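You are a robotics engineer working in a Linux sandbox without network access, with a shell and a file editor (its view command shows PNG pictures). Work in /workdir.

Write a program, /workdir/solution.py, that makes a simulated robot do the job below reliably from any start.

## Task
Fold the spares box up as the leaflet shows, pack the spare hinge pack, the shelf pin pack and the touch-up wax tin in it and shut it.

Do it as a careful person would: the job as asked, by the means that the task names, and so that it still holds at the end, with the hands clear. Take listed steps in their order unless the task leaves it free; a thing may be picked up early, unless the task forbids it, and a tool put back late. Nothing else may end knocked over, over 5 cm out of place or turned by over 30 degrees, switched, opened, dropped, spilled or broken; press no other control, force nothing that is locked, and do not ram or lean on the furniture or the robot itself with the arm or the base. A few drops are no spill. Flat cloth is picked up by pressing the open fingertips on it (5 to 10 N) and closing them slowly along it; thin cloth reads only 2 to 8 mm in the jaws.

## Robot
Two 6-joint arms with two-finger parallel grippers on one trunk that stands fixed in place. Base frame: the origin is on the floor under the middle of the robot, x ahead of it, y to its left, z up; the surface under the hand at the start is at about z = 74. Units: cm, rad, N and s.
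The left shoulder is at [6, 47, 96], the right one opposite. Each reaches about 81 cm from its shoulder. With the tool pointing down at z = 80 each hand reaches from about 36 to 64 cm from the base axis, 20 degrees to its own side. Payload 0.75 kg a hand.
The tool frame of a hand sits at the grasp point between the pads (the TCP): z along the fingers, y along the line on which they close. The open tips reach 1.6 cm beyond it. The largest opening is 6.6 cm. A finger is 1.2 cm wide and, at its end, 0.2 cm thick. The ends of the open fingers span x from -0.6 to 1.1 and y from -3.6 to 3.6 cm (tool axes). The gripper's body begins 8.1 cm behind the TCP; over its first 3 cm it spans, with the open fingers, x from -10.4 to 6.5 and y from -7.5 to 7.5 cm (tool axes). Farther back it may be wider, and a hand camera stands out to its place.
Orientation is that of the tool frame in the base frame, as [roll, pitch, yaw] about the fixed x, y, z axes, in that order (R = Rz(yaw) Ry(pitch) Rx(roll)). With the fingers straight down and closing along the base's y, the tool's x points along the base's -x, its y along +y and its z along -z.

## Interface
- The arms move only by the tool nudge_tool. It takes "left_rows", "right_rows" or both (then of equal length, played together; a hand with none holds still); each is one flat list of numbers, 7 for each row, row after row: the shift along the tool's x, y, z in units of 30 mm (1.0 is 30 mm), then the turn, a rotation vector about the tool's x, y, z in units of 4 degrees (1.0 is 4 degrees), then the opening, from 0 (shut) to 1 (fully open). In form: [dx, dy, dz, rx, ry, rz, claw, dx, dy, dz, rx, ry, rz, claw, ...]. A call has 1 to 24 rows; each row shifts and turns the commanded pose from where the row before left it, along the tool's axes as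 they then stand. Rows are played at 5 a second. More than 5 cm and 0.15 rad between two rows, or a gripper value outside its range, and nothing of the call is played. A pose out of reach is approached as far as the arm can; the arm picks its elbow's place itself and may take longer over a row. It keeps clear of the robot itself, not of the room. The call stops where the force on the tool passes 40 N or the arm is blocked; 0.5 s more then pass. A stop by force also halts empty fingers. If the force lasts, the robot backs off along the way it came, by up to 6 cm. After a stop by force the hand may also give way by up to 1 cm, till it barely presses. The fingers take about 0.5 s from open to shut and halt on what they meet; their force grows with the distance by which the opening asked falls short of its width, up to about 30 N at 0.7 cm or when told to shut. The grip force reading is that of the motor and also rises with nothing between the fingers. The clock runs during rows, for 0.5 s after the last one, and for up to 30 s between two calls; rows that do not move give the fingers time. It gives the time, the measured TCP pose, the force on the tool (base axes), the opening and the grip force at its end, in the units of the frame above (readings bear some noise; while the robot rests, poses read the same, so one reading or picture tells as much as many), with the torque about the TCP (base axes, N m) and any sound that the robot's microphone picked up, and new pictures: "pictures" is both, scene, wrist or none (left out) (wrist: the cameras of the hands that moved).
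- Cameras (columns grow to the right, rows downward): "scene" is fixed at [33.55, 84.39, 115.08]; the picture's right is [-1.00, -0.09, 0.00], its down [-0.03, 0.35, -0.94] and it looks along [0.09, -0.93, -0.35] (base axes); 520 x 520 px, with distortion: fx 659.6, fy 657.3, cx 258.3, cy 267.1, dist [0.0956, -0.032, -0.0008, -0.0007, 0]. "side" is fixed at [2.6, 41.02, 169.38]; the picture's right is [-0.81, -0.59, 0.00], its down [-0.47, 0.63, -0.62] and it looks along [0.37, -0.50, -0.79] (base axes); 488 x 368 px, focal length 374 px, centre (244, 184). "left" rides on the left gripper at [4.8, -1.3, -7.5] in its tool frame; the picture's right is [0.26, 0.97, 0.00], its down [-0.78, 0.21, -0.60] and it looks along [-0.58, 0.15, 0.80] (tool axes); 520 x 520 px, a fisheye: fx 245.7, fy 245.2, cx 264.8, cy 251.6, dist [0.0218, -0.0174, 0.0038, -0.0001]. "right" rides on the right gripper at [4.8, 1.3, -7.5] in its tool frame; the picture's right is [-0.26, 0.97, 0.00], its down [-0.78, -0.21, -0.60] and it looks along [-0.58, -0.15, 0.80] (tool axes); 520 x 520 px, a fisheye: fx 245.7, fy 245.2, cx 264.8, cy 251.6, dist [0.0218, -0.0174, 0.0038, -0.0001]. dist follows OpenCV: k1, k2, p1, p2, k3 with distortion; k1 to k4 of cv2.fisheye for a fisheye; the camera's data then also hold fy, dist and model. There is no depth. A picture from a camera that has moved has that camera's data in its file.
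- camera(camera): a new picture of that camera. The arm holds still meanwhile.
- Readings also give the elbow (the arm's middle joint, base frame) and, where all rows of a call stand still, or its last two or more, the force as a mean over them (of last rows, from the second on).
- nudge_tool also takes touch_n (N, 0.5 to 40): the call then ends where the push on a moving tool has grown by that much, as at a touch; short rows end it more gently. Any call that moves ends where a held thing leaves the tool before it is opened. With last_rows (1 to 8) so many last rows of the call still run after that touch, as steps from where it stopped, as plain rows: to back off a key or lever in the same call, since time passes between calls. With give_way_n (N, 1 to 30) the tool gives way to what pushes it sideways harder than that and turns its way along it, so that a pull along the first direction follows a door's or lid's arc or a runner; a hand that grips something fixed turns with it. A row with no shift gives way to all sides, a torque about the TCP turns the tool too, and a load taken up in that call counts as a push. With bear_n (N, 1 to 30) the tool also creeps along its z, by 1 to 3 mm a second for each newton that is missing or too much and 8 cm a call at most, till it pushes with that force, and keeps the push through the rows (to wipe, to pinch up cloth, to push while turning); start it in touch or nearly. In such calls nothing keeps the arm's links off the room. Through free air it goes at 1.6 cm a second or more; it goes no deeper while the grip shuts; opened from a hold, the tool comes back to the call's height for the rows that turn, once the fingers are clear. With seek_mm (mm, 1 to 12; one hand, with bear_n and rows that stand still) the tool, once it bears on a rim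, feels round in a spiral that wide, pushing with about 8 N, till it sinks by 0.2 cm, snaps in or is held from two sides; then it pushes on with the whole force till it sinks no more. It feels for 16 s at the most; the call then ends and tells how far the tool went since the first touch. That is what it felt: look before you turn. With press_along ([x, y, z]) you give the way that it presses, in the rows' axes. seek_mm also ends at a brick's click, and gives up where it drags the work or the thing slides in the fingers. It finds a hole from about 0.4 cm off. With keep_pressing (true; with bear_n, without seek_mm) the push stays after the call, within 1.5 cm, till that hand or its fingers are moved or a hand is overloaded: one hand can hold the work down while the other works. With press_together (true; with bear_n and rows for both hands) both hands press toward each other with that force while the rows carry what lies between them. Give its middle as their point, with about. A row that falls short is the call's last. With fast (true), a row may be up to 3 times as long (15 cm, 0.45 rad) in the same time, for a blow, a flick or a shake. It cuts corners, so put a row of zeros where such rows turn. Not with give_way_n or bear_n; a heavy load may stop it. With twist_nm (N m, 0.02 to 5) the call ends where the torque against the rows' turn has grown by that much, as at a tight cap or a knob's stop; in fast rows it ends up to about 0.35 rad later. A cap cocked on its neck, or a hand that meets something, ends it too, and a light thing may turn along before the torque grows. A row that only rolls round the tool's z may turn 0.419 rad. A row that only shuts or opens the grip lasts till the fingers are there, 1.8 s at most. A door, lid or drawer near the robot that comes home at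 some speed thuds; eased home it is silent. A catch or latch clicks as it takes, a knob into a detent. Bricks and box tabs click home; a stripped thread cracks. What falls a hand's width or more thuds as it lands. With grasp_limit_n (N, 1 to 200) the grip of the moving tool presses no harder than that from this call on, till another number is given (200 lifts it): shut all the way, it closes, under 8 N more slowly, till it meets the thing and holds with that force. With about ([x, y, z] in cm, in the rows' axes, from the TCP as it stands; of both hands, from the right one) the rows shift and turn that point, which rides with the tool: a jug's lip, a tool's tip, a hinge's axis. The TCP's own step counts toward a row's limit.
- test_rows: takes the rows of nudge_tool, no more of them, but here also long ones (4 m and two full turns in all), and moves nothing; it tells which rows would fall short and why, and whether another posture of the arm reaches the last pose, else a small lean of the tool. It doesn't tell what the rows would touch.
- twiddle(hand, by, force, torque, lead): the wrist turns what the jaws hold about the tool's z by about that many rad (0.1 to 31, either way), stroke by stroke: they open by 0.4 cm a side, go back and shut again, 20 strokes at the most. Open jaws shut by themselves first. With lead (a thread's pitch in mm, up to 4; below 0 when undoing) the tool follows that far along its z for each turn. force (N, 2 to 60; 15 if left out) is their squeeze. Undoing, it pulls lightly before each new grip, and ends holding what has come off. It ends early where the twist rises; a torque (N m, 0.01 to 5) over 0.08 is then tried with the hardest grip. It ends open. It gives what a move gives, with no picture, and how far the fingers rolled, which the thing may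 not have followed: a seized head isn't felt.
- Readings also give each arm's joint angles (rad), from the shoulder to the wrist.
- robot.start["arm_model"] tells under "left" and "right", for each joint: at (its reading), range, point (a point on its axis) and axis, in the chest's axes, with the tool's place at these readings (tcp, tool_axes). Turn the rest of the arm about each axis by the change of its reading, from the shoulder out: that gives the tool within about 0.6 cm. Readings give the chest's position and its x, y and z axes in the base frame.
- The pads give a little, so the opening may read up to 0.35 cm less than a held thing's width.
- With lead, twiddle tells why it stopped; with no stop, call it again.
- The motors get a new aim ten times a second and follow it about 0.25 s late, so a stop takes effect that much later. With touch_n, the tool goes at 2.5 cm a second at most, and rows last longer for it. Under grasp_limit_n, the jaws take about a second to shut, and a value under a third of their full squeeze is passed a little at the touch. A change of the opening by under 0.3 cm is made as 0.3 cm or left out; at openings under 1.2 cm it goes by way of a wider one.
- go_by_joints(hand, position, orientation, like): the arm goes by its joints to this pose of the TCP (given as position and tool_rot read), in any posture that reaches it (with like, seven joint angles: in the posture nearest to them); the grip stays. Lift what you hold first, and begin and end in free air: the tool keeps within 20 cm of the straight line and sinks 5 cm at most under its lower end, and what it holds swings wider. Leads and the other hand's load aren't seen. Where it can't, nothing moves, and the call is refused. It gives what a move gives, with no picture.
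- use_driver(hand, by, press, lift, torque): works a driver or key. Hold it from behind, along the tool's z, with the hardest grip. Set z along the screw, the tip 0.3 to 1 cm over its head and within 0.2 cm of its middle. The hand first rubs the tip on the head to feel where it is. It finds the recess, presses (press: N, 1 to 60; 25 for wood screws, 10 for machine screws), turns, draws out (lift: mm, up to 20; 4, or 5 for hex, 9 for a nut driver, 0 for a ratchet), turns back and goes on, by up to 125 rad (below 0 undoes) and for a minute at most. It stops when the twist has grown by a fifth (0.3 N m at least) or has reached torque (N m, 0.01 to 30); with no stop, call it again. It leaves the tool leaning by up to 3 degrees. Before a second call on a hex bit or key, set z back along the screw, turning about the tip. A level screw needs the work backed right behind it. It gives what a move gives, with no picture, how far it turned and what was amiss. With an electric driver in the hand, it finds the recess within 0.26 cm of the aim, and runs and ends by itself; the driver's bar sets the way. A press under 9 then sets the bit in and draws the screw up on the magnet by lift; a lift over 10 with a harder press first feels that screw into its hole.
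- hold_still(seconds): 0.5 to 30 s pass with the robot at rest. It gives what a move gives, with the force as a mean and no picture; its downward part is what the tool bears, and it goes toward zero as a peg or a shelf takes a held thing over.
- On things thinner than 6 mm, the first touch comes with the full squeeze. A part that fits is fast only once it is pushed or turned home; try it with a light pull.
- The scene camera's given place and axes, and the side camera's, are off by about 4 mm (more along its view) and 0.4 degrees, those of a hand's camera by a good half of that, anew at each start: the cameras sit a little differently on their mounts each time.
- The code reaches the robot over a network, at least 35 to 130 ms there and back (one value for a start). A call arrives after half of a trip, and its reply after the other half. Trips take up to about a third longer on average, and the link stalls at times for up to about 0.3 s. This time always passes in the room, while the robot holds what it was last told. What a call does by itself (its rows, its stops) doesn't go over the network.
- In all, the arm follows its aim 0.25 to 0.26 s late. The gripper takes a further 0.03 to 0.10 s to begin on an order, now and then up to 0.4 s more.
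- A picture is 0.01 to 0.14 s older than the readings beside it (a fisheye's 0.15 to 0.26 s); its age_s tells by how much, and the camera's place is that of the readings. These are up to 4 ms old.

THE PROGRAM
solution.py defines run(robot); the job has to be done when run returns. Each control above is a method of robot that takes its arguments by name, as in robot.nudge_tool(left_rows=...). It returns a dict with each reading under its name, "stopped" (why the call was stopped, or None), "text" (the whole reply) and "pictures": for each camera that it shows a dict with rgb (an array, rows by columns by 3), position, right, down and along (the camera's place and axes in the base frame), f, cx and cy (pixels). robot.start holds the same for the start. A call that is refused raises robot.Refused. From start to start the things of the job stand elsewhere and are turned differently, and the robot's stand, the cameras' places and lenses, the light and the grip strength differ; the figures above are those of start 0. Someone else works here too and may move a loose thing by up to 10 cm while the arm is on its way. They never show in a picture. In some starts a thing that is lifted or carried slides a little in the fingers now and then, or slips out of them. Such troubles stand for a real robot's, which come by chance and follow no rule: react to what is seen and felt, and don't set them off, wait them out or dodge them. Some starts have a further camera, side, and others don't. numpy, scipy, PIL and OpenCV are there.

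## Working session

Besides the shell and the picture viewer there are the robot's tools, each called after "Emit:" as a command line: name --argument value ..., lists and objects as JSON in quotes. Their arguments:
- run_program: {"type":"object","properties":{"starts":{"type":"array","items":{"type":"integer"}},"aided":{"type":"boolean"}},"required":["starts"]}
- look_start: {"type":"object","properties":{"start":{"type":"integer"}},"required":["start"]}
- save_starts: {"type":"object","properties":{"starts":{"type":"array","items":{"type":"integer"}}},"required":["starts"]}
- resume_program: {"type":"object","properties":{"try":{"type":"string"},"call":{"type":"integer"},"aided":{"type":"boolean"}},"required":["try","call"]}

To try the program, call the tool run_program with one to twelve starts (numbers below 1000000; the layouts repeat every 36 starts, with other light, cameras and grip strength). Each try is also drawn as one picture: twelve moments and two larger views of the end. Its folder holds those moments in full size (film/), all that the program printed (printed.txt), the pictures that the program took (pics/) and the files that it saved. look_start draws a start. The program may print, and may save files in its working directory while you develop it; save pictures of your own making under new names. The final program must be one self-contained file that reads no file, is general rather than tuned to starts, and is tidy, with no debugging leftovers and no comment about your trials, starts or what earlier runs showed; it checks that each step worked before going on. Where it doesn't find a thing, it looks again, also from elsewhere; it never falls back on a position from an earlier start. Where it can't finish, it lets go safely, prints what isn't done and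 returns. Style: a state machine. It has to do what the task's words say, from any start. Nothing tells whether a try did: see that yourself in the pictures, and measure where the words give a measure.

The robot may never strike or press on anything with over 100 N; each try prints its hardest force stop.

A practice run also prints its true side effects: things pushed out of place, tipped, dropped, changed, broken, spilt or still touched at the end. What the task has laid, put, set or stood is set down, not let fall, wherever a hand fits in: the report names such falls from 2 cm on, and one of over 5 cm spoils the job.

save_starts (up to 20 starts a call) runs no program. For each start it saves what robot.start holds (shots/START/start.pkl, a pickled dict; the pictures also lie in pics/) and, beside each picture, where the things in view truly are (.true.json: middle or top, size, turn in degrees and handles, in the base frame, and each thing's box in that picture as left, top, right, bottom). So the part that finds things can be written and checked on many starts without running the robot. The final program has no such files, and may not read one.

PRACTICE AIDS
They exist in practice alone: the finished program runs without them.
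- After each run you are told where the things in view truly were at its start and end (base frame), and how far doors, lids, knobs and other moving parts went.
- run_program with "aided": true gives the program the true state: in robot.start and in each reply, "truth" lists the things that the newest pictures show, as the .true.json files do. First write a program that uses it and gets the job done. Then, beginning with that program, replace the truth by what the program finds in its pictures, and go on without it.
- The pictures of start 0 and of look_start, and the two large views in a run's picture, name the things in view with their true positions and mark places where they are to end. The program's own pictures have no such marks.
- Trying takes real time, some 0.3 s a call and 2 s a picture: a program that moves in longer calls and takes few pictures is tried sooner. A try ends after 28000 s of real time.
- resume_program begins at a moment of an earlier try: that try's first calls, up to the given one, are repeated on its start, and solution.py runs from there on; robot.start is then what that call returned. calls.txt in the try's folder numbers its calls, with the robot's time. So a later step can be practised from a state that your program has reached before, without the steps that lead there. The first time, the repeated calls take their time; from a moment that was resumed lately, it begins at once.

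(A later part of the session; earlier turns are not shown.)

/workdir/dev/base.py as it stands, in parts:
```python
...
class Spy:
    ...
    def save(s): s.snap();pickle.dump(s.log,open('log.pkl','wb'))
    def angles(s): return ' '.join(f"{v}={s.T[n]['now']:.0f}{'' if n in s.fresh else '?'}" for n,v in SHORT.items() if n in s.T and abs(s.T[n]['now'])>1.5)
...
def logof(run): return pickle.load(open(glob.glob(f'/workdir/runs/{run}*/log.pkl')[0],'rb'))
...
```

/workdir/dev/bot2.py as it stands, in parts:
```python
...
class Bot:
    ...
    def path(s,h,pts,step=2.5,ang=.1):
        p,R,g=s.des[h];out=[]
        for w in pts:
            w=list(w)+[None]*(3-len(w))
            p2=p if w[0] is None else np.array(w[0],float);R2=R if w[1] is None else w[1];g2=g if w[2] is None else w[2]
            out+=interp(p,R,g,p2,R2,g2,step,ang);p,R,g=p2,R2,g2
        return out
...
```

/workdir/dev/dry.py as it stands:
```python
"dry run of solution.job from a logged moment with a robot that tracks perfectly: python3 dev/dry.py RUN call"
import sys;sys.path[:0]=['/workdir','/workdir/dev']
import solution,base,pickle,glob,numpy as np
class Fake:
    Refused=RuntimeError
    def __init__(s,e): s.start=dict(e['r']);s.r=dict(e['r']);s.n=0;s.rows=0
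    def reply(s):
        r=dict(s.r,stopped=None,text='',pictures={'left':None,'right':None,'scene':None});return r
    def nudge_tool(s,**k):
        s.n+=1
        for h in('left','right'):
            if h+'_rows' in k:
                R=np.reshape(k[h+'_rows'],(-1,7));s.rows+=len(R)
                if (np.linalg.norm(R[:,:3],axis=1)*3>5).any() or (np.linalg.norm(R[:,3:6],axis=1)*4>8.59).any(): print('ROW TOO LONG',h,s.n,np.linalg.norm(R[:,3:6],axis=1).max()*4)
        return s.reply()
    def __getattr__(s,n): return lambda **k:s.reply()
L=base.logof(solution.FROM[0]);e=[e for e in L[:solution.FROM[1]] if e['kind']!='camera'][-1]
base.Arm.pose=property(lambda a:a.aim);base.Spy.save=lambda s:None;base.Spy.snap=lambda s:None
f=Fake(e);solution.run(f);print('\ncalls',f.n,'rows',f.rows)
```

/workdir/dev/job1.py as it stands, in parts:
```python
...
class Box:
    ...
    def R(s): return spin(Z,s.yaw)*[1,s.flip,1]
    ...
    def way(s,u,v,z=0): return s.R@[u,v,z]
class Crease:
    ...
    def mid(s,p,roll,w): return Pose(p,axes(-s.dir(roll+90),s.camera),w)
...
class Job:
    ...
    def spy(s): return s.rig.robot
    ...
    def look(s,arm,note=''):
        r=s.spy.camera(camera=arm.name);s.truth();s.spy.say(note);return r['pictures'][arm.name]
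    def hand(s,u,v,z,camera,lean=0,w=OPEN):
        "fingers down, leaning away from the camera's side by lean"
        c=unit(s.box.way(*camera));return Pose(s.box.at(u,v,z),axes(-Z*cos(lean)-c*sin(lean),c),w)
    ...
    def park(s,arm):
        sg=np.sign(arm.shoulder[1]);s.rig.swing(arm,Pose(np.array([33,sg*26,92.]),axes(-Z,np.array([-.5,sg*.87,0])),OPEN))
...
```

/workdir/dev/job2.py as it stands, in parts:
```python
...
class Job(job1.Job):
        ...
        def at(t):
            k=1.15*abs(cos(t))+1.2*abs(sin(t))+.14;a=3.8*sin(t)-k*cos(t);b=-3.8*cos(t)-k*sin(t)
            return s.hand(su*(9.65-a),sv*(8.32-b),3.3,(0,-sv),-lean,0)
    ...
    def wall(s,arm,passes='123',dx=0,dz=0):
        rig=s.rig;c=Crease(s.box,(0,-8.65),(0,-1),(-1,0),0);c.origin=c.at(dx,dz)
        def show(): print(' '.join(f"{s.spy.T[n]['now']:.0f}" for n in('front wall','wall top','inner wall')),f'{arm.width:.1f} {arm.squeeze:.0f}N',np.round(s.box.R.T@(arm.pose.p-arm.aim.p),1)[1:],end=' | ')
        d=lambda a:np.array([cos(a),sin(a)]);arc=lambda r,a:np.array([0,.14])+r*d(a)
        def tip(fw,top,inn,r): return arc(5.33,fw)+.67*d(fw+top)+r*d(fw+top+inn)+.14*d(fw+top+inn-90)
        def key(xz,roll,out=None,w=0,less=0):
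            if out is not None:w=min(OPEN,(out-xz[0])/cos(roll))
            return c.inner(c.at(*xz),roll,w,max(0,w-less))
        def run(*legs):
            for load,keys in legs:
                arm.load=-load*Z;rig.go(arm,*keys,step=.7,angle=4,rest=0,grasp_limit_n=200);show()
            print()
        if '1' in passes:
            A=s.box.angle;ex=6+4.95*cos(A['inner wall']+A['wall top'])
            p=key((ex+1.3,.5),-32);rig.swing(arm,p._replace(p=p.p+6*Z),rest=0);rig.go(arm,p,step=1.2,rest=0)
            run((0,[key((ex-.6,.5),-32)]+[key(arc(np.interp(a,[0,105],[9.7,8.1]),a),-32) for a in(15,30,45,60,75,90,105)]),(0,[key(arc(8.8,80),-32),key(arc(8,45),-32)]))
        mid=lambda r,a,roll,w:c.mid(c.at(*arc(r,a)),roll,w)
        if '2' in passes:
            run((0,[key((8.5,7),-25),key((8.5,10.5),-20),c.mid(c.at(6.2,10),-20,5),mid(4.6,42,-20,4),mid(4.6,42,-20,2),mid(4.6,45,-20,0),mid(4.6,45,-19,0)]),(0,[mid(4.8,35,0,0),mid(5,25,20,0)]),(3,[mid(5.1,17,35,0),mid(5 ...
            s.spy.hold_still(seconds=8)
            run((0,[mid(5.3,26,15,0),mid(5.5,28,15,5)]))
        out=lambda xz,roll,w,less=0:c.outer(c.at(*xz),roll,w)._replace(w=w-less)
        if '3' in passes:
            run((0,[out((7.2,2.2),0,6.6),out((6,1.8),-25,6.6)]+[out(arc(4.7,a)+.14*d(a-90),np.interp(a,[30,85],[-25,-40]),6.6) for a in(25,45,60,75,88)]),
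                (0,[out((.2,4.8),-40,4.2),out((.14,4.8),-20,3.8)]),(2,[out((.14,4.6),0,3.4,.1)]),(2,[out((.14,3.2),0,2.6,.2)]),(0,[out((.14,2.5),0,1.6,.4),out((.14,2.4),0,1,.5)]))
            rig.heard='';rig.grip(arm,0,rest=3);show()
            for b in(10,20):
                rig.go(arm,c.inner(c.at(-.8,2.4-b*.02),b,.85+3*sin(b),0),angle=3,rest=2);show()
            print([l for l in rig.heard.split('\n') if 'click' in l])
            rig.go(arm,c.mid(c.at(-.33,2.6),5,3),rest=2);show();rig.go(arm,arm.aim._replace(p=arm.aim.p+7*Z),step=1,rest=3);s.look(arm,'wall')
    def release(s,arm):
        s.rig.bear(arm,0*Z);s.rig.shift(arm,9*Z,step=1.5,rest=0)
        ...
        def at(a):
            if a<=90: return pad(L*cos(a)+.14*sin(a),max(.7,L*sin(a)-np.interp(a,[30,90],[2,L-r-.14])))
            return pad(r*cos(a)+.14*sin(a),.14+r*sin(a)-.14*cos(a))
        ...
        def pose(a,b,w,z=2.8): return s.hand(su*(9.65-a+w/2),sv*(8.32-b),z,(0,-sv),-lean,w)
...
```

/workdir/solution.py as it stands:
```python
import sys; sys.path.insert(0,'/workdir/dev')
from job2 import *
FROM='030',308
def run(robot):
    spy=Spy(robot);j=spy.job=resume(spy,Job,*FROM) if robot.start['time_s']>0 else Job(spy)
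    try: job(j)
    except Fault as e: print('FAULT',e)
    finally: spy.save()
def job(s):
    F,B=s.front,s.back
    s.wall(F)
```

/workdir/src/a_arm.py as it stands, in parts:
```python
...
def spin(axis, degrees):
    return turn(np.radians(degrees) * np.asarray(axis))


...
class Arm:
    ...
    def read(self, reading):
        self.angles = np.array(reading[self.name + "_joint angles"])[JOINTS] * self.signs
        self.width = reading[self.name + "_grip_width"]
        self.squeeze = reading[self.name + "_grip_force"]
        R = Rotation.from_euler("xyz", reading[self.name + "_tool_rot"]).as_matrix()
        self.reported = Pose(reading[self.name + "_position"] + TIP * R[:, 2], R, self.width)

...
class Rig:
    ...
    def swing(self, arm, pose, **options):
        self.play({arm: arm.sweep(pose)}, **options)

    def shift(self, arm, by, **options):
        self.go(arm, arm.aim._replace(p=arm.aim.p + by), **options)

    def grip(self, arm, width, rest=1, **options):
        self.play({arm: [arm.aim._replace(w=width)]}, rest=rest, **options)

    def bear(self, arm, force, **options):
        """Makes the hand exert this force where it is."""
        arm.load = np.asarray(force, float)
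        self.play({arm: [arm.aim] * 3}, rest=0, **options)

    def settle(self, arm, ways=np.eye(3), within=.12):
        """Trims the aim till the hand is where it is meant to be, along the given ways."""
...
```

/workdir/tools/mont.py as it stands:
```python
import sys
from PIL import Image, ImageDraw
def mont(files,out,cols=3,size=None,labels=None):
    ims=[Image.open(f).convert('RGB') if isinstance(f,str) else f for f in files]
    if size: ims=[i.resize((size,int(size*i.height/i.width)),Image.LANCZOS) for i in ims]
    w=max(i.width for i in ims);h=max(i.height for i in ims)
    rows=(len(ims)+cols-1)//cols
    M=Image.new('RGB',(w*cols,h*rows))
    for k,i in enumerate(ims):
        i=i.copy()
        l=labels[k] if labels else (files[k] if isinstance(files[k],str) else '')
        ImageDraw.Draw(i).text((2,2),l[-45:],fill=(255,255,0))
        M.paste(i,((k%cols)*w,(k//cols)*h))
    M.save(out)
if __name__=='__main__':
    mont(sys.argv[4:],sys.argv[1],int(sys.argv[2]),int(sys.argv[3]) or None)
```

Emit:
resume_program --try "030_start35" --call 308 --aided true

```text
start 35: the program ran to its end; ended at 723 s after 22 calls; force stops 0; side effects: spares box is still touched; picture: runs/039_start35/film.png
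truly, at the start (base frame, cm): spares box middle [37.0, -6.8, 74.1], turned -10.0 degrees; spare hinge pack middle [43.9, -41.1, 75.2], turned -14.0 degrees; spares box inside top [37.1, -6.7, 74.3], turned -10.0 degrees; shelf pin pack middle [34.0, -39.6, 75.1], turned -86.0 degrees; touch-up wax tin middle [58.3, 32.4, 75.2], turned 144.0 degrees; spares box back wall middle [39.1, 4.3, 74.1], turned to -0.0 degrees (shut 90.0, open 0.0); spares box left back ear middle [27.0, 6.5, 74.1], turned to 0.0 degrees (shut 90.0, open 0.0); spares box left side middle [24.9, -4.6, 74.1], turned to 0.0 degrees (shut 90.0, open 0.0); spares box lid middle [41.0, 14.9, 74.1], turned to 0.0 degrees (shut 90.0, open 0.0); spares box left lid wing middle [30.0, 17.3, 74.1], turned to 0.0 degrees (shut 90.0, open 0.0); spares box right back ear middle [51.2, 2.0, 74.1], turned to 0.0 degrees (shut 90.0, open 0.0); spares box right side middle [49.1, -9.0, 74.1], turned to 0.0 degrees (shut 90.0, open 0.0); spares box right lid wing middle [52.2, 13.2, 74.1], turned to 0.0 degrees (shut 90.0, open 0.0); spares box front wall middle [35.0, -18.0, 74.1], turned to -0.0 degrees (shut 90.0, open 0.0); spares box left front ear middle [22.9, -15.7, 74.1], turned to -0.0 degrees (shut 90.0, open 0.0); spares box inner wall middle [33.9, -23.8, 74.1], turned to -0.0 degrees (shut 90.0, open 0.0)
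truly, at the end (base frame, cm): spares box middle [40.6, -5.5, 74.1], turned -3.0 degrees; spare hinge pack middle [43.9, -41.1, 75.2], turned -14.0 degrees; spares box inside top [40.6, -5.3, 74.3], turned -3.0 degrees; shelf pin pack middle [34.0, -39.6, 75.1], turned -86.0 degrees; touch-up wax tin middle [58.3, 32.4, 75.2], turned 144.0 degrees; spares box inner wall middle [40.0, -15.1, 80.4], turned to 38.5 degrees (shut 90.0, open 0.0); spares box back wall middle [41.3, 5.8, 74.2], turned to 0.1 degrees (shut 90.0, open 0.0); spares box wall top middle [39.9, -17.4, 78.6], turned to 56.4 degrees (shut 90.0, open 0.0); spares box front wall middle [40.0, -15.8, 76.2], turned to 50.7 degrees (shut 90.0, open 0.0); spares box right front ear middle [46.8, -14.4, 76.8], turned to 87.2 degrees (shut 90.0, open 0.0); spares box left side middle [31.0, -4.9, 76.8], turned to 90.0 degrees (shut 90.0, open 0.0); spares box left front ear middle [33.4, -13.5, 76.8], turned to 87.3 degrees (shut 90.0, open 0.0); spares box right side middle [50.3, -6.1, 76.8], turned to 90.0 degrees (shut 90.0, open 0.0); spares box left back ear middle [30.4, 6.1, 76.8], turned to -25.3 degrees (shut 90.0, open 0.0); spares box right back ear middle [52.0, 4.9, 76.8], turned to -22.1 degrees (shut 90.0, open 0.0); spares box lid middle [42.0, 16.6, 74.2], turned to -0.1 degrees (shut 90.0, open 0.0)
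truly, parts that move: spares box back wall turns from 90 (shut) to 0 (open) degrees: -0 at the start, -0 to 0.1 on the way, 0.1 at the end; spares box left back ear turns from 90 (shut) to 0 (open) degrees: 0 at the start, -25.3 to 0 on the way, -25.3 at the end; spares box left side turns from 90 (shut) to 0 (open) degrees: 0 at the start, 0 to 90.1 on the way, 90 at the end; spares box lid turns from 90 (shut) to 0 (open) degrees: 0 at the start, -0.2 to 0 on the way, -0.1 at the end; spares box left lid wing turns from 90 (shut) to 0 (open) degrees: 0 at the start, 0 to 0 on the way, 0 at the end; spares box right back ear turns from 90 (shut) to 0 (open) degrees: 0 at the start, -22.1 to 0 on the way, -22.1 at the end; spares box right side turns from 90 (shut) to 0 (open) degrees: 0 at the start, 0 to 90.8 on the way, 90 at the end; spares box right lid wing turns from 90 (shut) to 0 (open) degrees: 0 at the start, 0 to 0 on the way, 0 at the end
71 14 63 0.0 11N [-0.  0.] | 37 4 34 0.0 11N [ 0.  -0.1] | 
42 12 28 0.6 25N [-0.3 -0.2] | 23 64 30 0.3 25N [-0.1  0.2] | 12 95 35 0.4 25N [0.  0.2] | 
22 56 27 5.0 0N [-0.  -0.2] | 
84 56 27 6.6 0N [-0.2 -0.2] | 84 60 32 4.0 1N [-0.2 -0. ] | 86 71 44 3.4 0N [-0.2  0. ] | 88 94 53 2.3 5N [-0.1  0.2] | 89 96 63 1.6 24N [0.5 0.9] | 
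89 97 63 1.6 24N [0.6 0.9] | 89 95 65 1.9 25N [0.7 0.9] | 90 90 70 2.2 25N [0.9 1. ] | []
89 93 64 3.0 1N [0.3 0.1] | #330 wall ls=90 rs=90 lfe=87 rfe=87 lbe=-25 rbe=-22 fw=51 top=56 in=38 flap=25? lw=14? rw=16? | 40.6 -5.5 -3
```

```bash
cd /workdir; python3 - <<'E'
s=open('dev/job2.py').read()
i=s.index("(2,[out((.14,3.2),0,2.6,.2)])");j=s.index("            print([l for l in rig.heard")
s=s[:i]+'''(2,[out((.2,2.5),0,3.3)]),(0,[out((.2,.75),0,3.3)]),(0,[out((.14,.75),0,2.4,.3)]),(0,[out((.14,.75),0,1,1)]))
            rig.grip(arm,0,rest=3);show()
'''+s[j:]
s=s.replace("c.mid(c.at(-.33,2.6),5,3),rest=2)","c.mid(c.at(-.33,.8),0,3),rest=2)")
open('dev/job2.py','w').write(s)
E
python3 dev/dry.py 2>&1 | tail -3 | cut -c1-300
```

```text
0 2 27 6.5 0N [0. 0.] | #330 wall ls=90? rs=91? lfe=83? rfe=81? lbe=-25? rbe=-22? in=27? flap=25? lw=14? rw=16? | 40.8 -5.4 -3 

calls 20 rows 180
```

Emit:
resume_program --try "030_start35" --call 308 --aided true

```text
start 35: the program ran to its end; ended at 722 s after 22 calls; force stops 0; side effects: spares box is still touched; picture: runs/040_start35/film.png
truly, at the start (base frame, cm): spares box middle [37.0, -6.8, 74.1], turned -10.0 degrees; spare hinge pack middle [43.9, -41.1, 75.2], turned -14.0 degrees; spares box inside top [37.1, -6.7, 74.3], turned -10.0 degrees; shelf pin pack middle [34.0, -39.6, 75.1], turned -86.0 degrees; touch-up wax tin middle [58.3, 32.4, 75.2], turned 144.0 degrees; spares box back wall middle [39.1, 4.3, 74.1], turned to -0.0 degrees (shut 90.0, open 0.0); spares box left back ear middle [27.0, 6.5, 74.1], turned to 0.0 degrees (shut 90.0, open 0.0); spares box left side middle [24.9, -4.6, 74.1], turned to 0.0 degrees (shut 90.0, open 0.0); spares box lid middle [41.0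, 14.9, 74.1], turned to 0.0 degrees (shut 90.0, open 0.0); spares box left lid wing middle [30.0, 17.3, 74.1], turned to 0.0 degrees (shut 90.0, open 0.0); spares box right back ear middle [51.2, 2.0, 74.1], turned to 0.0 degrees (shut 90.0, open 0.0); spares box right side middle [49.1, -9.0, 74.1], turned to 0.0 degrees (shut 90.0, open 0.0); spares box right lid wing middle [52.2, 13.2, 74.1], turned to 0.0 degrees (shut 90.0, open 0.0); spares box front wall middle [35.0, -18.0, 74.1], turned to -0.0 degrees (shut 90.0, open 0.0); spares box left front ear middle [22.9, -15.7, 74.1], turned to -0.0 degrees (shut 90.0, open 0.0); spares box inner wall middle [33.9, -23.8, 74.1], turned to -0.0 degrees (shut 90.0, open 0.0)
truly, at the end (base frame, cm): spares box middle [40.7, -5.5, 74.1], turned -3.0 degrees; spare hinge pack middle [43.9, -41.1, 75.2], turned -14.0 degrees; spares box inside top [40.7, -5.3, 74.3], turned -3.0 degrees; shelf pin pack middle [34.0, -39.6, 75.1], turned -86.0 degrees; touch-up wax tin middle [58.3, 32.4, 75.2], turned 144.0 degrees; spares box wall top middle [40.2, -13.8, 79.6], turned to 69.6 degrees (shut 90.0, open 0.0); spares box inner wall middle [40.2, -13.4, 77.1], turned to 108.7 degrees (shut 90.0, open 0.0); spares box back wall middle [41.3, 5.8, 74.1], turned to 0.1 degrees (shut 90.0, open 0.0); spares box front wall middle [40.2, -14.1, 76.8], turned to 89.8 degrees (shut 90.0, open 0.0); spares box right front ear middle [46.9, -14.2, 76.8], turned to 89.6 degrees (shut 90.0, open 0.0); spares box left front ear middle [33.5, -13.4, 76.8], turned to 89.6 degrees (shut 90.0, open 0.0); spares box left side middle [31.0, -4.9, 76.8], turned to 90.0 degrees (shut 90.0, open 0.0); spares box right side middle [50.3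, -6.0, 76.8], turned to 90.0 degrees (shut 90.0, open 0.0); spares box left back ear middle [30.4, 6.1, 76.8], turned to -25.3 degrees (shut 90.0, open 0.0); spares box right back ear middle [52.1, 4.9, 76.8], turned to -22.1 degrees (shut 90.0, open 0.0); spares box lid middle [42.0, 16.6, 74.2], turned to -0.1 degrees (shut 90.0, open 0.0)
truly, parts that move: spares box back wall turns from 90 (shut) to 0 (open) degrees: -0 at the start, -0 to 0.1 on the way, 0.1 at the end; spares box left back ear turns from 90 (shut) to 0 (open) degrees: 0 at the start, -25.3 to 0 on the way, -25.3 at the end; spares box left side turns from 90 (shut) to 0 (open) degrees: 0 at the start, 0 to 90.1 on the way, 90 at the end; spares box lid turns from 90 (shut) to 0 (open) degrees: 0 at the start, -0.1 to 0 on the way, -0.1 at the end; spares box left lid wing turns from 90 (shut) to 0 (open) degrees: 0 at the start, 0 to 0 on the way, 0 at the end; spares box right back ear turns from 90 (shut) to 0 (open) degrees: 0 at the start, -22.1 to 0 on the way, -22.1 at the end; spares box right side turns from 90 (shut) to 0 (open) degrees: 0 at the start, 0 to 90.8 on the way, 90 at the end; spares box right lid wing turns from 90 (shut) to 0 (open) degrees: 0 at the start, 0 to 0 on the way, 0 at the end
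72 14 62 0.0 11N [-0.   0.1] | 37 4 33 0.0 11N [ 0.1 -0.2] | 
41 12 28 0.6 25N [-0.3 -0.2] | 24 63 30 0.4 25N [-0.1  0.2] | 12 95 35 0.3 25N [0.  0.2] | 
22 56 25 5.0 0N [ 0.1 -0.2] | 
83 56 25 6.6 0N [-0.2 -0.3] | 84 60 31 3.9 1N [-0.1 -0.1] | 86 73 43 3.4 0N [-0.1  0.1] | 88 89 53 3.4 1N [0.1 0.2] | 89 96 59 3.4 1N [0.1 0. ] | 89 89 74 2.3 14N [ 0.3 -0. ] | 90 70 109 1.0 20N [0.3 0.1] | 
90 71 109 0.8 23N [0.2 0.1] | []
90 70 109 3.0 0N [-0.1  0.1] | #330 wall ls=90 rs=90 lfe=90 rfe=90 lbe=-25 rbe=-22 fw=90 top=70 in=109 flap=25? lw=14? rw=16? | 40.7 -5.5 -3
```

```bash
cd /workdir; python3 - <<'E'
import sys;sys.path[:0]=['dev']
from job2 import *
L=logof('040')
for i,e in enumerate(L[322:],323):
    r=e['r'];print(i,e['kind'],[k for k in r if not k.startswith(('left','right','chest'))], r['text'][:0], [l for l in r['text'].split('\n') if not l.startswith(('left','right','chest','time'))][:3])
t=L[-1]['T'];print(t['inner wall'],t['front wall'],t['wall top'],sep='\n')
E
ls runs/040_start35/pics
```

```text
323 nudge_tool ['stopped', 'text', 'time_s']  []
324 nudge_tool ['stopped', 'text', 'time_s']  []
325 nudge_tool ['stopped', 'text', 'time_s']  []
326 nudge_tool ['stopped', 'text', 'time_s']  []
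327 nudge_tool ['stopped', 'text', 'time_s']  []
328 nudge_tool ['stopped', 'text', 'time_s']  []
329 nudge_tool ['stopped', 'text', 'time_s']  []
330 camera ['stopped', 'text', 'taken']  ['taken']
{'name': 'spares box inner wall', 'centre': [40.2, -13.4, 77.1], 'handles': [[40.2, -13.3, 75.3]], 'moves': 'turns', 'axis': [-1.0, 0.06, 0.0], 'pivot': [40.2, -13.5, 79.7], 'now': 108.7, 'shut_open': [90.0, 0.0]}
{'name': 'spares box front wall', 'centre': [40.2, -14.1, 76.8], 'moves': 'turns', 'axis': [-1.0, 0.06, 0.0], 'pivot': [40.2, -14.1, 74.1], 'now': 89.8, 'shut_open': [90.0, 0.0]}
{'name': 'spares box wall top', 'centre': [40.2, -13.8, 79.6], 'moves': 'turns', 'axis': [-1.0, 0.06, 0.0], 'pivot': [40.2, -14.1, 79.5], 'now': 69.6, 'shut_open': [90.0, 0.0]}
366_right.json
366_right.png
389_right.json
389_right.png
```

```bash
cd /workdir; python3 - <<'E'
import sys;sys.path[:0]=['dev']
from job2 import *
L=logof('040');T=L[0]['T'];t=T['spares box'];o=np.r_[t['centre'][:2],74];R=spin(Z,t['yaw'])
for n,t in T.items():
    if 'handles' in t or 'pivot' in t: print(n,[R.T@(np.array(h)-o) for h in t.get('handles',[])],'pivot',R.T@(np.array(t.get('pivot',o))-o))
print(L[-2]['r']['text'][-300:])
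E
python3 tools/mont.py v/a.png 2 520 runs/040_start35/pics/389_right.png runs/040_start35/film/11*.png
```

```text
back wall [] pivot [0.1  8.65 0.1 ]
left back ear [array([-11.13,  13.57,   0.1 ])] pivot [-12.24   8.4    0.1 ]
left side [] pivot [-9.65  0.02  0.1 ]
lid [] pivot [ 0.18 13.94  0.1 ]
left lid wing [array([-12.72,  23.75,   0.1 ])] pivot [-8.99 22.18  0.1 ]
right back ear [array([12.06, 13.4 ,  0.1 ])] pivot [12.47  8.19  0.1 ]
right side [] pivot [ 9.67 -0.12  0.1 ]
right lid wing [array([13.1 , 23.63,  0.1 ])] pivot [ 9.41 22.07  0.1 ]
front wall [] pivot [-0.   -8.63  0.1 ]
left front ear [array([-11.33, -13.47,   0.1 ])] pivot [-12.35  -8.27   0.1 ]
inner wall [array([ -0.08, -19.1 ,   0.1 ])] pivot [ -0.06 -14.63   0.1 ]
wall top [] pivot [ -0.07 -14.02   0.1 ]

right_grip_force: 0.0
right_joint angles: [0.77, 0.607, 0.0, 1.445, -0.051, 1.136, 0.747]
right_elbow: [21.81, -31.69, 117.21]
right joints allow a turn about the tool's z of: [2.269, -3.665]
chest position: [-0.01, 0.01, 95.99]
chest axes: [[1.0, 0.0, 0.0002], [0.0, 1.0, 0.0], [-0.0002, 0.0, 1.0]]
```

View /workdir/v/a.png

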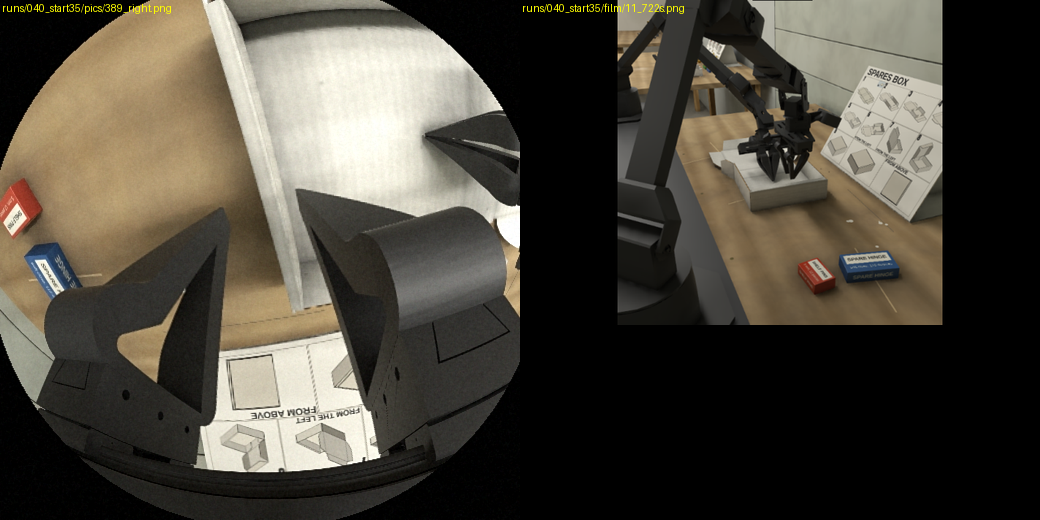

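```bash
cd /workdir; cat >> dev/job2.py <<'E'
    def sounds(s):
        h=[l for l in s.rig.heard.split('\n') if l and not l.startswith(('left','right','chest','time'))];s.rig.heard='';return h
    def tamp(s,arm,press=22):
        rig=s.rig;at=lambda z:s.hand(0,-8.2,z,(0,-1));rig.swing(arm,at(9),rest=2);rig.go(arm,at(6.2),step=1);rig.settle(arm,s.box.way(0,1));rig.go(arm,at(5.6),step=.3)
        for f in(8,15,press):
            rig.bear(arm,-f*Z);rig.grip(arm,OPEN);print(f,s.spy.angles(),arm.pose.p[2],s.sounds())
        rig.bear(arm,0*Z);arm.trim=0*Z;rig.go(arm,at(10),step=1,rest=3);s.look(arm)
E
python3 - <<'E'
s=open('/workdir/solution.py').read()
s=s.replace("'030',308","'040',330").replace("s.wall(F)","s.release(B);s.park(B);s.tamp(F,28)")
open('/workdir/solution.py','w').write(s)
E
python3 dev/dry.py 2>&1 | tail -3 | cut -c1-300
```

```text
#346  ls=90? rs=90? lfe=90? rfe=90? lbe=-25? rbe=-22? fw=90? top=70? in=109? flap=25? lw=14? rw=16? | 40.7 -5.5 -3 

calls 15 rows 87
```

Emit:
resume_program --try "040_start35" --call 330 --aided true

```text
start 35: the program ran to its end; ended at 750 s after 16 calls; force stops 0; side effects: none; picture: runs/041_start35/film.png
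truly, at the start (base frame, cm): spares box middle [37.0, -6.8, 74.1], turned -10.0 degrees; spare hinge pack middle [43.9, -41.1, 75.2], turned -14.0 degrees; spares box inside top [37.1, -6.7, 74.3], turned -10.0 degrees; shelf pin pack middle [34.0, -39.6, 75.1], turned -86.0 degrees; touch-up wax tin middle [58.3, 32.4, 75.2], turned 144.0 degrees; spares box back wall middle [39.1, 4.3, 74.1], turned to -0.0 degrees (shut 90.0, open 0.0); spares box left back ear middle [27.0, 6.5, 74.1], turned to 0.0 degrees (shut 90.0, open 0.0); spares box left side middle [24.9, -4.6, 74.1], turned to 0.0 degrees (shut 90.0, open 0.0); spares box lid middle [41.0, 14.9, 74.1], turned to 0.0 degrees (shut 90.0, open 0.0); spares box left lid wing middle [30.0, 17.3, 74.1], turned to 0.0 degrees (shut 90.0, open 0.0); spares box right back ear middle [51.2, 2.0, 74.1], turned to 0.0 degrees (shut 90.0, open 0.0); spares box right side middle [49.1, -9.0, 74.1], turned to 0.0 degrees (shut 90.0, open 0.0); spares box right lid wing middle [52.2, 13.2, 74.1], turned to 0.0 degrees (shut 90.0, open 0.0); spares box front wall middle [35.0, -18.0, 74.1], turned to -0.0 degrees (shut 90.0, open 0.0); spares box left front ear middle [22.9, -15.7, 74.1], turned to -0.0 degrees (shut 90.0, open 0.0); spares box inner wall middle [33.9, -23.8, 74.1], turned to -0.0 degrees (shut 90.0, open 0.0)
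truly, at the end (base frame, cm): spares box middle [40.7, -5.5, 74.2], turned -3.0 degrees; spare hinge pack middle [43.9, -41.1, 75.2], turned -14.0 degrees; spares box inside top [40.7, -5.3, 74.3], turned -3.0 degrees; shelf pin pack middle [34.0, -39.6, 75.1], turned -86.0 degrees; touch-up wax tin middle [58.3, 32.4, 75.2], turned 144.0 degrees; spares box wall top middle [40.2, -13.8, 79.6], turned to 70.0 degrees (shut 90.0, open 0.0); spares box inner wall middle [40.2, -13.4, 77.1], turned to 107.7 degrees (shut 90.0, open 0.0); spares box front wall middle [40.2, -14.1, 76.8], turned to 89.7 degrees (shut 90.0, open 0.0); spares box right front ear middle [46.9, -14.2, 76.8], turned to 89.6 degrees (shut 90.0, open 0.0); spares box left front ear middle [33.5, -13.4, 76.8], turned to 89.6 degrees (shut 90.0, open 0.0); spares box right side middle [50.3, -6.0, 76.8], turned to 89.9 degrees (shut 90.0, open 0.0); spares box left side middle [31.0, -4.9, 76.8], turned to 89.9 degrees (shut 90.0, open 0.0); spares box lid flap middle [42.6, 26.8, 75.1], turned to 25.1 degrees (shut 90.0, open 0.0); spares box left lid wing middle [30.8, 17.6, 74.6], turned to 13.5 degrees (shut 90.0, open 0.0); spares box back wall middle [41.3, 5.9, 74.2], turned to -0.1 degrees (shut 90.0, open 0.0); spares box right back ear middle [52.1, 4.9, 76.8], turned to -22.1 degrees (shut 90.0, open 0.0)
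truly, parts that move: spares box back wall turns from 90 (shut) to 0 (open) degrees: -0 at the start, -0.2 to 0.1 on the way, -0.1 at the end; spares box left back ear turns from 90 (shut) to 0 (open) degrees: 0 at the start, -25.3 to 0 on the way, -25.3 at the end; spares box left side turns from 90 (shut) to 0 (open) degrees: 0 at the start, 0 to 90.1 on the way, 89.9 at the end; spares box lid turns from 90 (shut) to 0 (open) degrees: 0 at the start, -0.1 to 0 on the way, -0 at the end; spares box left lid wing turns from 90 (shut) to 0 (open) degrees: 0 at the start, 0 to 13.5 on the way, 13.5 at the end; spares box right back ear turns from 90 (shut) to 0 (open) degrees: 0 at the start, -22.1 to 0 on the way, -22.1 at the end; spares box right side turns from 90 (shut) to 0 (open) degrees: 0 at the start, 0 to 90.8 on the way, 89.9 at the end; spares box right lid wing turns from 90 (shut) to 0 (open) degrees: 0 at the start, 0 to 0 on the way, 0 at the end
8 ls=90 rs=90 lfe=90 rfe=90 lbe=-25? rbe=-22 fw=90 top=70 in=108 flap=25 lw=14 rw=16? 79.56333333875779 []
15 ls=90 rs=90 lfe=90 rfe=90 lbe=-25? rbe=-22 fw=90 top=70 in=108 flap=25 lw=14 rw=16? 79.65897645706399 []
28 ls=90 rs=90 lfe=90 rfe=90 lbe=-25? rbe=-22 fw=90 top=70 in=108 flap=25 lw=14 rw=16? 79.65209570393375 []
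#346  ls=90 rs=90 lfe=90 rfe=90 lbe=-25? rbe=-22 fw=90 top=70 in=108 flap=25 lw=14 rw=16? | 40.7 -5.5 -3
```

```bash
cd /workdir; python3 - <<'E'
s=open('/workdir/solution.py').read()
s=s.replace("'040',330","'041',346").replace("s.release(B);s.park(B);s.tamp(F,28)","""s.park(F)
    for u in(-4,4):
        s.rig.swing(B,s.hand(u,-1,9,(0,1),20));s.rig.go(B,s.hand(u,-5,2.2,(0,1),20),rest=3);s.look(B);s.rig.go(B,s.hand(u,-1,9,(0,1),20))
    s.park(B);s.rig.swing(F,s.hand(0,-8.3,9,(-1,0),0));s.rig.go(F,s.hand(0,-8.3,.8,(-1,0),0,3),step=1)
    s.rig.grip(F,0,rest=3);print(s.spy.angles(),F.width,s.sounds());s.look(F)
    for k in range(3):
        s.rig.bear(F,-10*Z);s.rig.grip(F,1.2,rest=2);print(s.spy.angles(),F.width,s.sounds());s.rig.bear(F,0*Z);s.rig.go(F,s.hand(0,-8.3,2+k,(-1,0),0,1.6));s.rig.grip(F,0,rest=3);print(s.spy.angles(),F.width,s.sounds())
        s.rig.go(F,s.hand(0,-8.3,2+k,(-1,0),0,0)._replace(R=spin(s.box.way(1,0),-10)@F.aim.R),angle=2,rest=2);print(s.spy.angles(),F.width,s.sounds())
        s.rig.go(F,s.hand(0,-8.3,2+k,(-1,0),0,0),angle=2)
    s.rig.grip(F,3);s.rig.shift(F,7*Z);s.look(F)""")
open('/workdir/solution.py','w').write(s)
E
python3 dev/dry.py 2>&1 | tail -3 | cut -c1-300
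```

```text
FAULT the left hand can't reach [44.6 -6.7 83. ]

calls 4 rows 34
```

Emit:
resume_program --try "041_start35" --call 346 --aided true

```text
start 35: the program ran to its end; ended at 760 s after 5 calls; force stops 0; side effects: none; picture: runs/042_start35/film.png
truly, at the start (base frame, cm): spares box middle [37.0, -6.8, 74.1], turned -10.0 degrees; spare hinge pack middle [43.9, -41.1, 75.2], turned -14.0 degrees; spares box inside top [37.1, -6.7, 74.3], turned -10.0 degrees; shelf pin pack middle [34.0, -39.6, 75.1], turned -86.0 degrees; touch-up wax tin middle [58.3, 32.4, 75.2], turned 144.0 degrees; spares box back wall middle [39.1, 4.3, 74.1], turned to -0.0 degrees (shut 90.0, open 0.0); spares box left back ear middle [27.0, 6.5, 74.1], turned to 0.0 degrees (shut 90.0, open 0.0); spares box left side middle [24.9, -4.6, 74.1], turned to 0.0 degrees (shut 90.0, open 0.0); spares box lid middle [41.0, 14.9, 74.1], turned to 0.0 degrees (shut 90.0, open 0.0); spares box left lid wing middle [30.0, 17.3, 74.1], turned to 0.0 degrees (shut 90.0, open 0.0); spares box right back ear middle [51.2, 2.0, 74.1], turned to 0.0 degrees (shut 90.0, open 0.0); spares box right side middle [49.1, -9.0, 74.1], turned to 0.0 degrees (shut 90.0, open 0.0); spares box right lid wing middle [52.2, 13.2, 74.1], turned to 0.0 degrees (shut 90.0, open 0.0); spares box front wall middle [35.0, -18.0, 74.1], turned to -0.0 degrees (shut 90.0, open 0.0); spares box left front ear middle [22.9, -15.7, 74.1], turned to -0.0 degrees (shut 90.0, open 0.0); spares box inner wall middle [33.9, -23.8, 74.1], turned to -0.0 degrees (shut 90.0, open 0.0)
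truly, at the end (base frame, cm): spares box middle [40.5, -5.4, 74.1], turned -4.0 degrees; spare hinge pack middle [43.9, -41.1, 75.2], turned -14.0 degrees; spares box inside top [40.5, -5.3, 74.3], turned -4.0 degrees; shelf pin pack middle [34.0, -39.6, 75.1], turned -86.0 degrees; touch-up wax tin middle [58.3, 32.4, 75.2], turned 144.0 degrees; spares box left side middle [30.9, -4.8, 76.8], turned to 89.8 degrees (shut 90.0, open 0.0); spares box wall top middle [40.0, -13.8, 79.6], turned to 70.0 degrees (shut 90.0, open 0.0); spares box inner wall middle [40.0, -13.4, 77.1], turned to 107.8 degrees (shut 90.0, open 0.0); spares box front wall middle [40.0, -14.1, 76.8], turned to 89.7 degrees (shut 90.0, open 0.0); spares box left back ear middle [30.3, 6.2, 76.8], turned to -25.3 degrees (shut 90.0, open 0.0); spares box right side middle [50.1, -6.1, 76.8], turned to 89.9 degrees (shut 90.0, open 0.0); spares box back wall middle [41.2, 5.9, 74.1], turned to 0.0 degrees (shut 90.0, open 0.0); spares box right back ear middle [52.0, 4.9, 76.8], turned to -22.1 degrees (shut 90.0, open 0.0); spares box lid middle [41.9, 16.6, 74.1], turned to -0.0 degrees (shut 90.0, open 0.0); spares box left lid wing middle [30.8, 17.7, 74.6], turned to 13.5 degrees (shut 90.0, open 0.0); spares box right lid wing middle [53.1, 16.3, 74.7], turned to 16.5 degrees (shut 90.0, open 0.0)
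truly, parts that move: spares box back wall turns from 90 (shut) to 0 (open) degrees: -0 at the start, -0.2 to 0.1 on the way, 0 at the end; spares box left back ear turns from 90 (shut) to 0 (open) degrees: 0 at the start, -25.3 to 0 on the way, -25.3 at the end; spares box left side turns from 90 (shut) to 0 (open) degrees: 0 at the start, 0 to 90 on the way, 89.8 at the end; spares box lid turns from 90 (shut) to 0 (open) degrees: 0 at the start, -0.1 to 0.1 on the way, -0 at the end; spares box left lid wing turns from 90 (shut) to 0 (open) degrees: 0 at the start, 0 to 13.5 on the way, 13.5 at the end; spares box right back ear turns from 90 (shut) to 0 (open) degrees: 0 at the start, -22.1 to 0 on the way, -22.1 at the end; spares box right side turns from 90 (shut) to 0 (open) degrees: 0 at the start, 0 to 90 on the way, 89.9 at the end; spares box right lid wing turns from 90 (shut) to 0 (open) degrees: 0 at the start, 0 to 16.5 on the way, 16.5 at the end
#350  ls=90 rs=90 lfe=90? rfe=90? lbe=-25 rbe=-22 fw=90 top=70 in=108 flap=25? lw=14 rw=16 | 40.7 -5.5 -3 
FAULT the left hand can't reach [44.6 -6.7 83. ]
```

```bash
cd /workdir; cp runs/042_start35/pics/*_left.png v/a.png; sed -i 's/for u in(-4,4):/for u in():/' solution.py; python3 dev/dry.py 2>&1 | tail -2 | cut -c1-300
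```

```text
calls 28 rows 126
```

View /workdir/v/a.png

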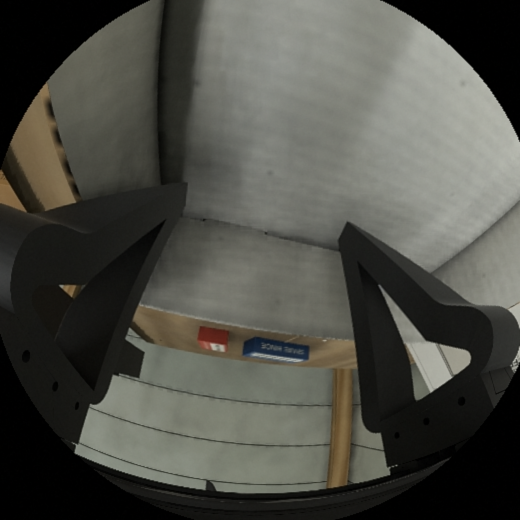

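```bash
cd /workdir; python3 -c "
from PIL import Image
import numpy as np
i=Image.open('v/a.png').crop((170,195,360,275)).resize((950,400),Image.BICUBIC);a=np.array(i).astype(float);Image.fromarray(np.clip((a-40)*2.2,0,255).astype('uint8')).save('v/b.png')"
```

```text
(no output)
```

View /workdir/v/b.png

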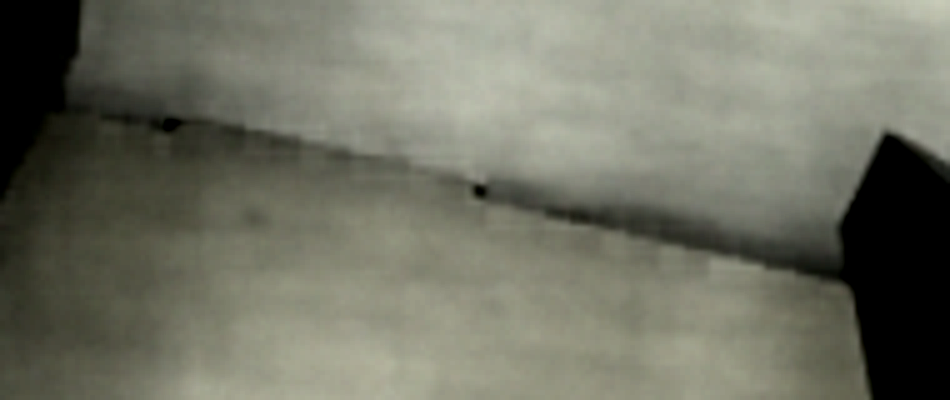

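Emit:
resume_program --try "041_start35" --call 346 --aided true

```text
start 35: the program ran to its end; ended at 795 s after 30 calls; force stops 0; side effects: none; picture: runs/043_start35/film.png
truly, at the start (base frame, cm): spares box middle [37.0, -6.8, 74.1], turned -10.0 degrees; spare hinge pack middle [43.9, -41.1, 75.2], turned -14.0 degrees; spares box inside top [37.1, -6.7, 74.3], turned -10.0 degrees; shelf pin pack middle [34.0, -39.6, 75.1], turned -86.0 degrees; touch-up wax tin middle [58.3, 32.4, 75.2], turned 144.0 degrees; spares box back wall middle [39.1, 4.3, 74.1], turned to -0.0 degrees (shut 90.0, open 0.0); spares box left back ear middle [27.0, 6.5, 74.1], turned to 0.0 degrees (shut 90.0, open 0.0); spares box left side middle [24.9, -4.6, 74.1], turned to 0.0 degrees (shut 90.0, open 0.0); spares box lid middle [41.0, 14.9, 74.1], turned to 0.0 degrees (shut 90.0, open 0.0); spares box left lid wing middle [30.0, 17.3, 74.1], turned to 0.0 degrees (shut 90.0, open 0.0); spares box right back ear middle [51.2, 2.0, 74.1], turned to 0.0 degrees (shut 90.0, open 0.0); spares box right side middle [49.1, -9.0, 74.1], turned to 0.0 degrees (shut 90.0, open 0.0); spares box right lid wing middle [52.2, 13.2, 74.1], turned to 0.0 degrees (shut 90.0, open 0.0); spares box front wall middle [35.0, -18.0, 74.1], turned to -0.0 degrees (shut 90.0, open 0.0); spares box left front ear middle [22.9, -15.7, 74.1], turned to -0.0 degrees (shut 90.0, open 0.0); spares box inner wall middle [33.9, -23.8, 74.1], turned to -0.0 degrees (shut 90.0, open 0.0)
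truly, at the end (base frame, cm): spares box middle [40.7, -6.0, 74.2], turned -4.0 degrees; spare hinge pack middle [43.9, -41.1, 75.2], turned -14.0 degrees; spares box inside top [40.7, -5.8, 74.3], turned -4.0 degrees; shelf pin pack middle [34.0, -39.6, 75.1], turned -86.0 degrees; touch-up wax tin middle [58.3, 32.4, 75.2], turned 144.0 degrees; spares box wall top middle [40.1, -14.3, 79.5], turned to 79.2 degrees (shut 90.0, open 0.0); spares box inner wall middle [40.1, -14.0, 77.0], turned to 99.9 degrees (shut 90.0, open 0.0); spares box front wall middle [40.1, -14.7, 76.8], turned to 89.6 degrees (shut 90.0, open 0.0); spares box left side middle [31.0, -5.4, 76.8], turned to 90.0 degrees (shut 90.0, open 0.0); spares box right side middle [50.3, -6.6, 76.8], turned to 90.0 degrees (shut 90.0, open 0.0); spares box lid flap middle [42.8, 26.2, 75.1], turned to 25.0 degrees (shut 90.0, open 0.0); spares box left lid wing middle [30.9, 17.1, 74.6], turned to 13.6 degrees (shut 90.0, open 0.0); spares box back wall middle [41.4, 5.3, 74.2], turned to -0.0 degrees (shut 90.0, open 0.0); spares box left back ear middle [30.5, 5.6, 76.8], turned to -25.4 degrees (shut 90.0, open 0.0); spares box right back ear middle [52.1, 4.3, 76.8], turned to -22.2 degrees (shut 90.0, open 0.0); spares box lid middle [42.1, 16.1, 74.1], turned to 0.0 degrees (shut 90.0, open 0.0)
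truly, parts that move: spares box back wall turns from 90 (shut) to 0 (open) degrees: -0 at the start, -0.8 to 1.8 on the way, -0 at the end; spares box left back ear turns from 90 (shut) to 0 (open) degrees: 0 at the start, -25.4 to 0 on the way, -25.4 at the end; spares box left side turns from 90 (shut) to 0 (open) degrees: 0 at the start, 0 to 90 on the way, 90 at the end; spares box lid turns from 90 (shut) to 0 (open) degrees: 0 at the start, -0.1 to 0.1 on the way, 0 at the end; spares box left lid wing turns from 90 (shut) to 0 (open) degrees: 0 at the start, 0 to 13.6 on the way, 13.6 at the end; spares box right back ear turns from 90 (shut) to 0 (open) degrees: 0 at the start, -22.2 to 0 on the way, -22.2 at the end; spares box right side turns from 90 (shut) to 0 (open) degrees: 0 at the start, 0 to 90 on the way, 90 at the end; spares box right lid wing turns from 90 (shut) to 0 (open) degrees: 0 at the start, 0 to 16.5 on the way, 16.5 at the end
ls=90 rs=90 lfe=90? rfe=90? lbe=-25 rbe=-22 fw=90 top=70 in=110 flap=25 lw=14 rw=16? 0.84 []
#352  ls=90 rs=90 lfe=90? rfe=90? lbe=-25 rbe=-22 fw=90 top=70 in=110 flap=25 lw=14 rw=16? | 40.6 -5.8 -3 
ls=90 rs=90 lfe=90? rfe=90? lbe=-25 rbe=-22 fw=90 top=70 in=109 flap=25 lw=14 rw=16? 1.24 []
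ls=90 rs=90 lfe=90? rfe=90? lbe=-25 rbe=-22 fw=90 top=71 in=109 flap=25 lw=14 rw=16? 0.84 []
ls=90 rs=90 lfe=90? rfe=90? lbe=-25 rbe=-22 fw=90 top=80 in=101 bw=2 flap=25 lw=14 rw=16? 0.97 ['heard: click, click']
ls=90 rs=90 lfe=90? rfe=90? lbe=-25 rbe=-22 fw=90 top=79 in=100 flap=25 lw=14 rw=16? 1.24 []
ls=90 rs=90 lfe=90? rfe=90? lbe=-25 rbe=-22 fw=90 top=80 in=101 flap=25 lw=14 rw=16? 0.84 []
ls=90 rs=90 lfe=90? rfe=90? lbe=-25 rbe=-22 fw=90 top=80 in=100 flap=25 lw=14 rw=16? 0.97 []
ls=90 rs=90 lfe=90? rfe=90? lbe=-25 rbe=-22 fw=90 top=80 in=100 flap=25 lw=14 rw=16? 1.24 []
ls=90 rs=90 lfe=90? rfe=90? lbe=-25 rbe=-22 fw=90 top=80 in=101 flap=25 lw=14 rw=16? 0.86 []
ls=90 rs=90 lfe=90? rfe=90? lbe=-25 rbe=-22 fw=90 top=80 in=101 flap=25 lw=14 rw=16? 0.97 []
#376  ls=90 rs=90 lfe=90? rfe=90? lbe=-25 rbe=-22 fw=90 top=79 in=100 flap=25 lw=14 rw=16? | 40.7 -6.0 -4
```

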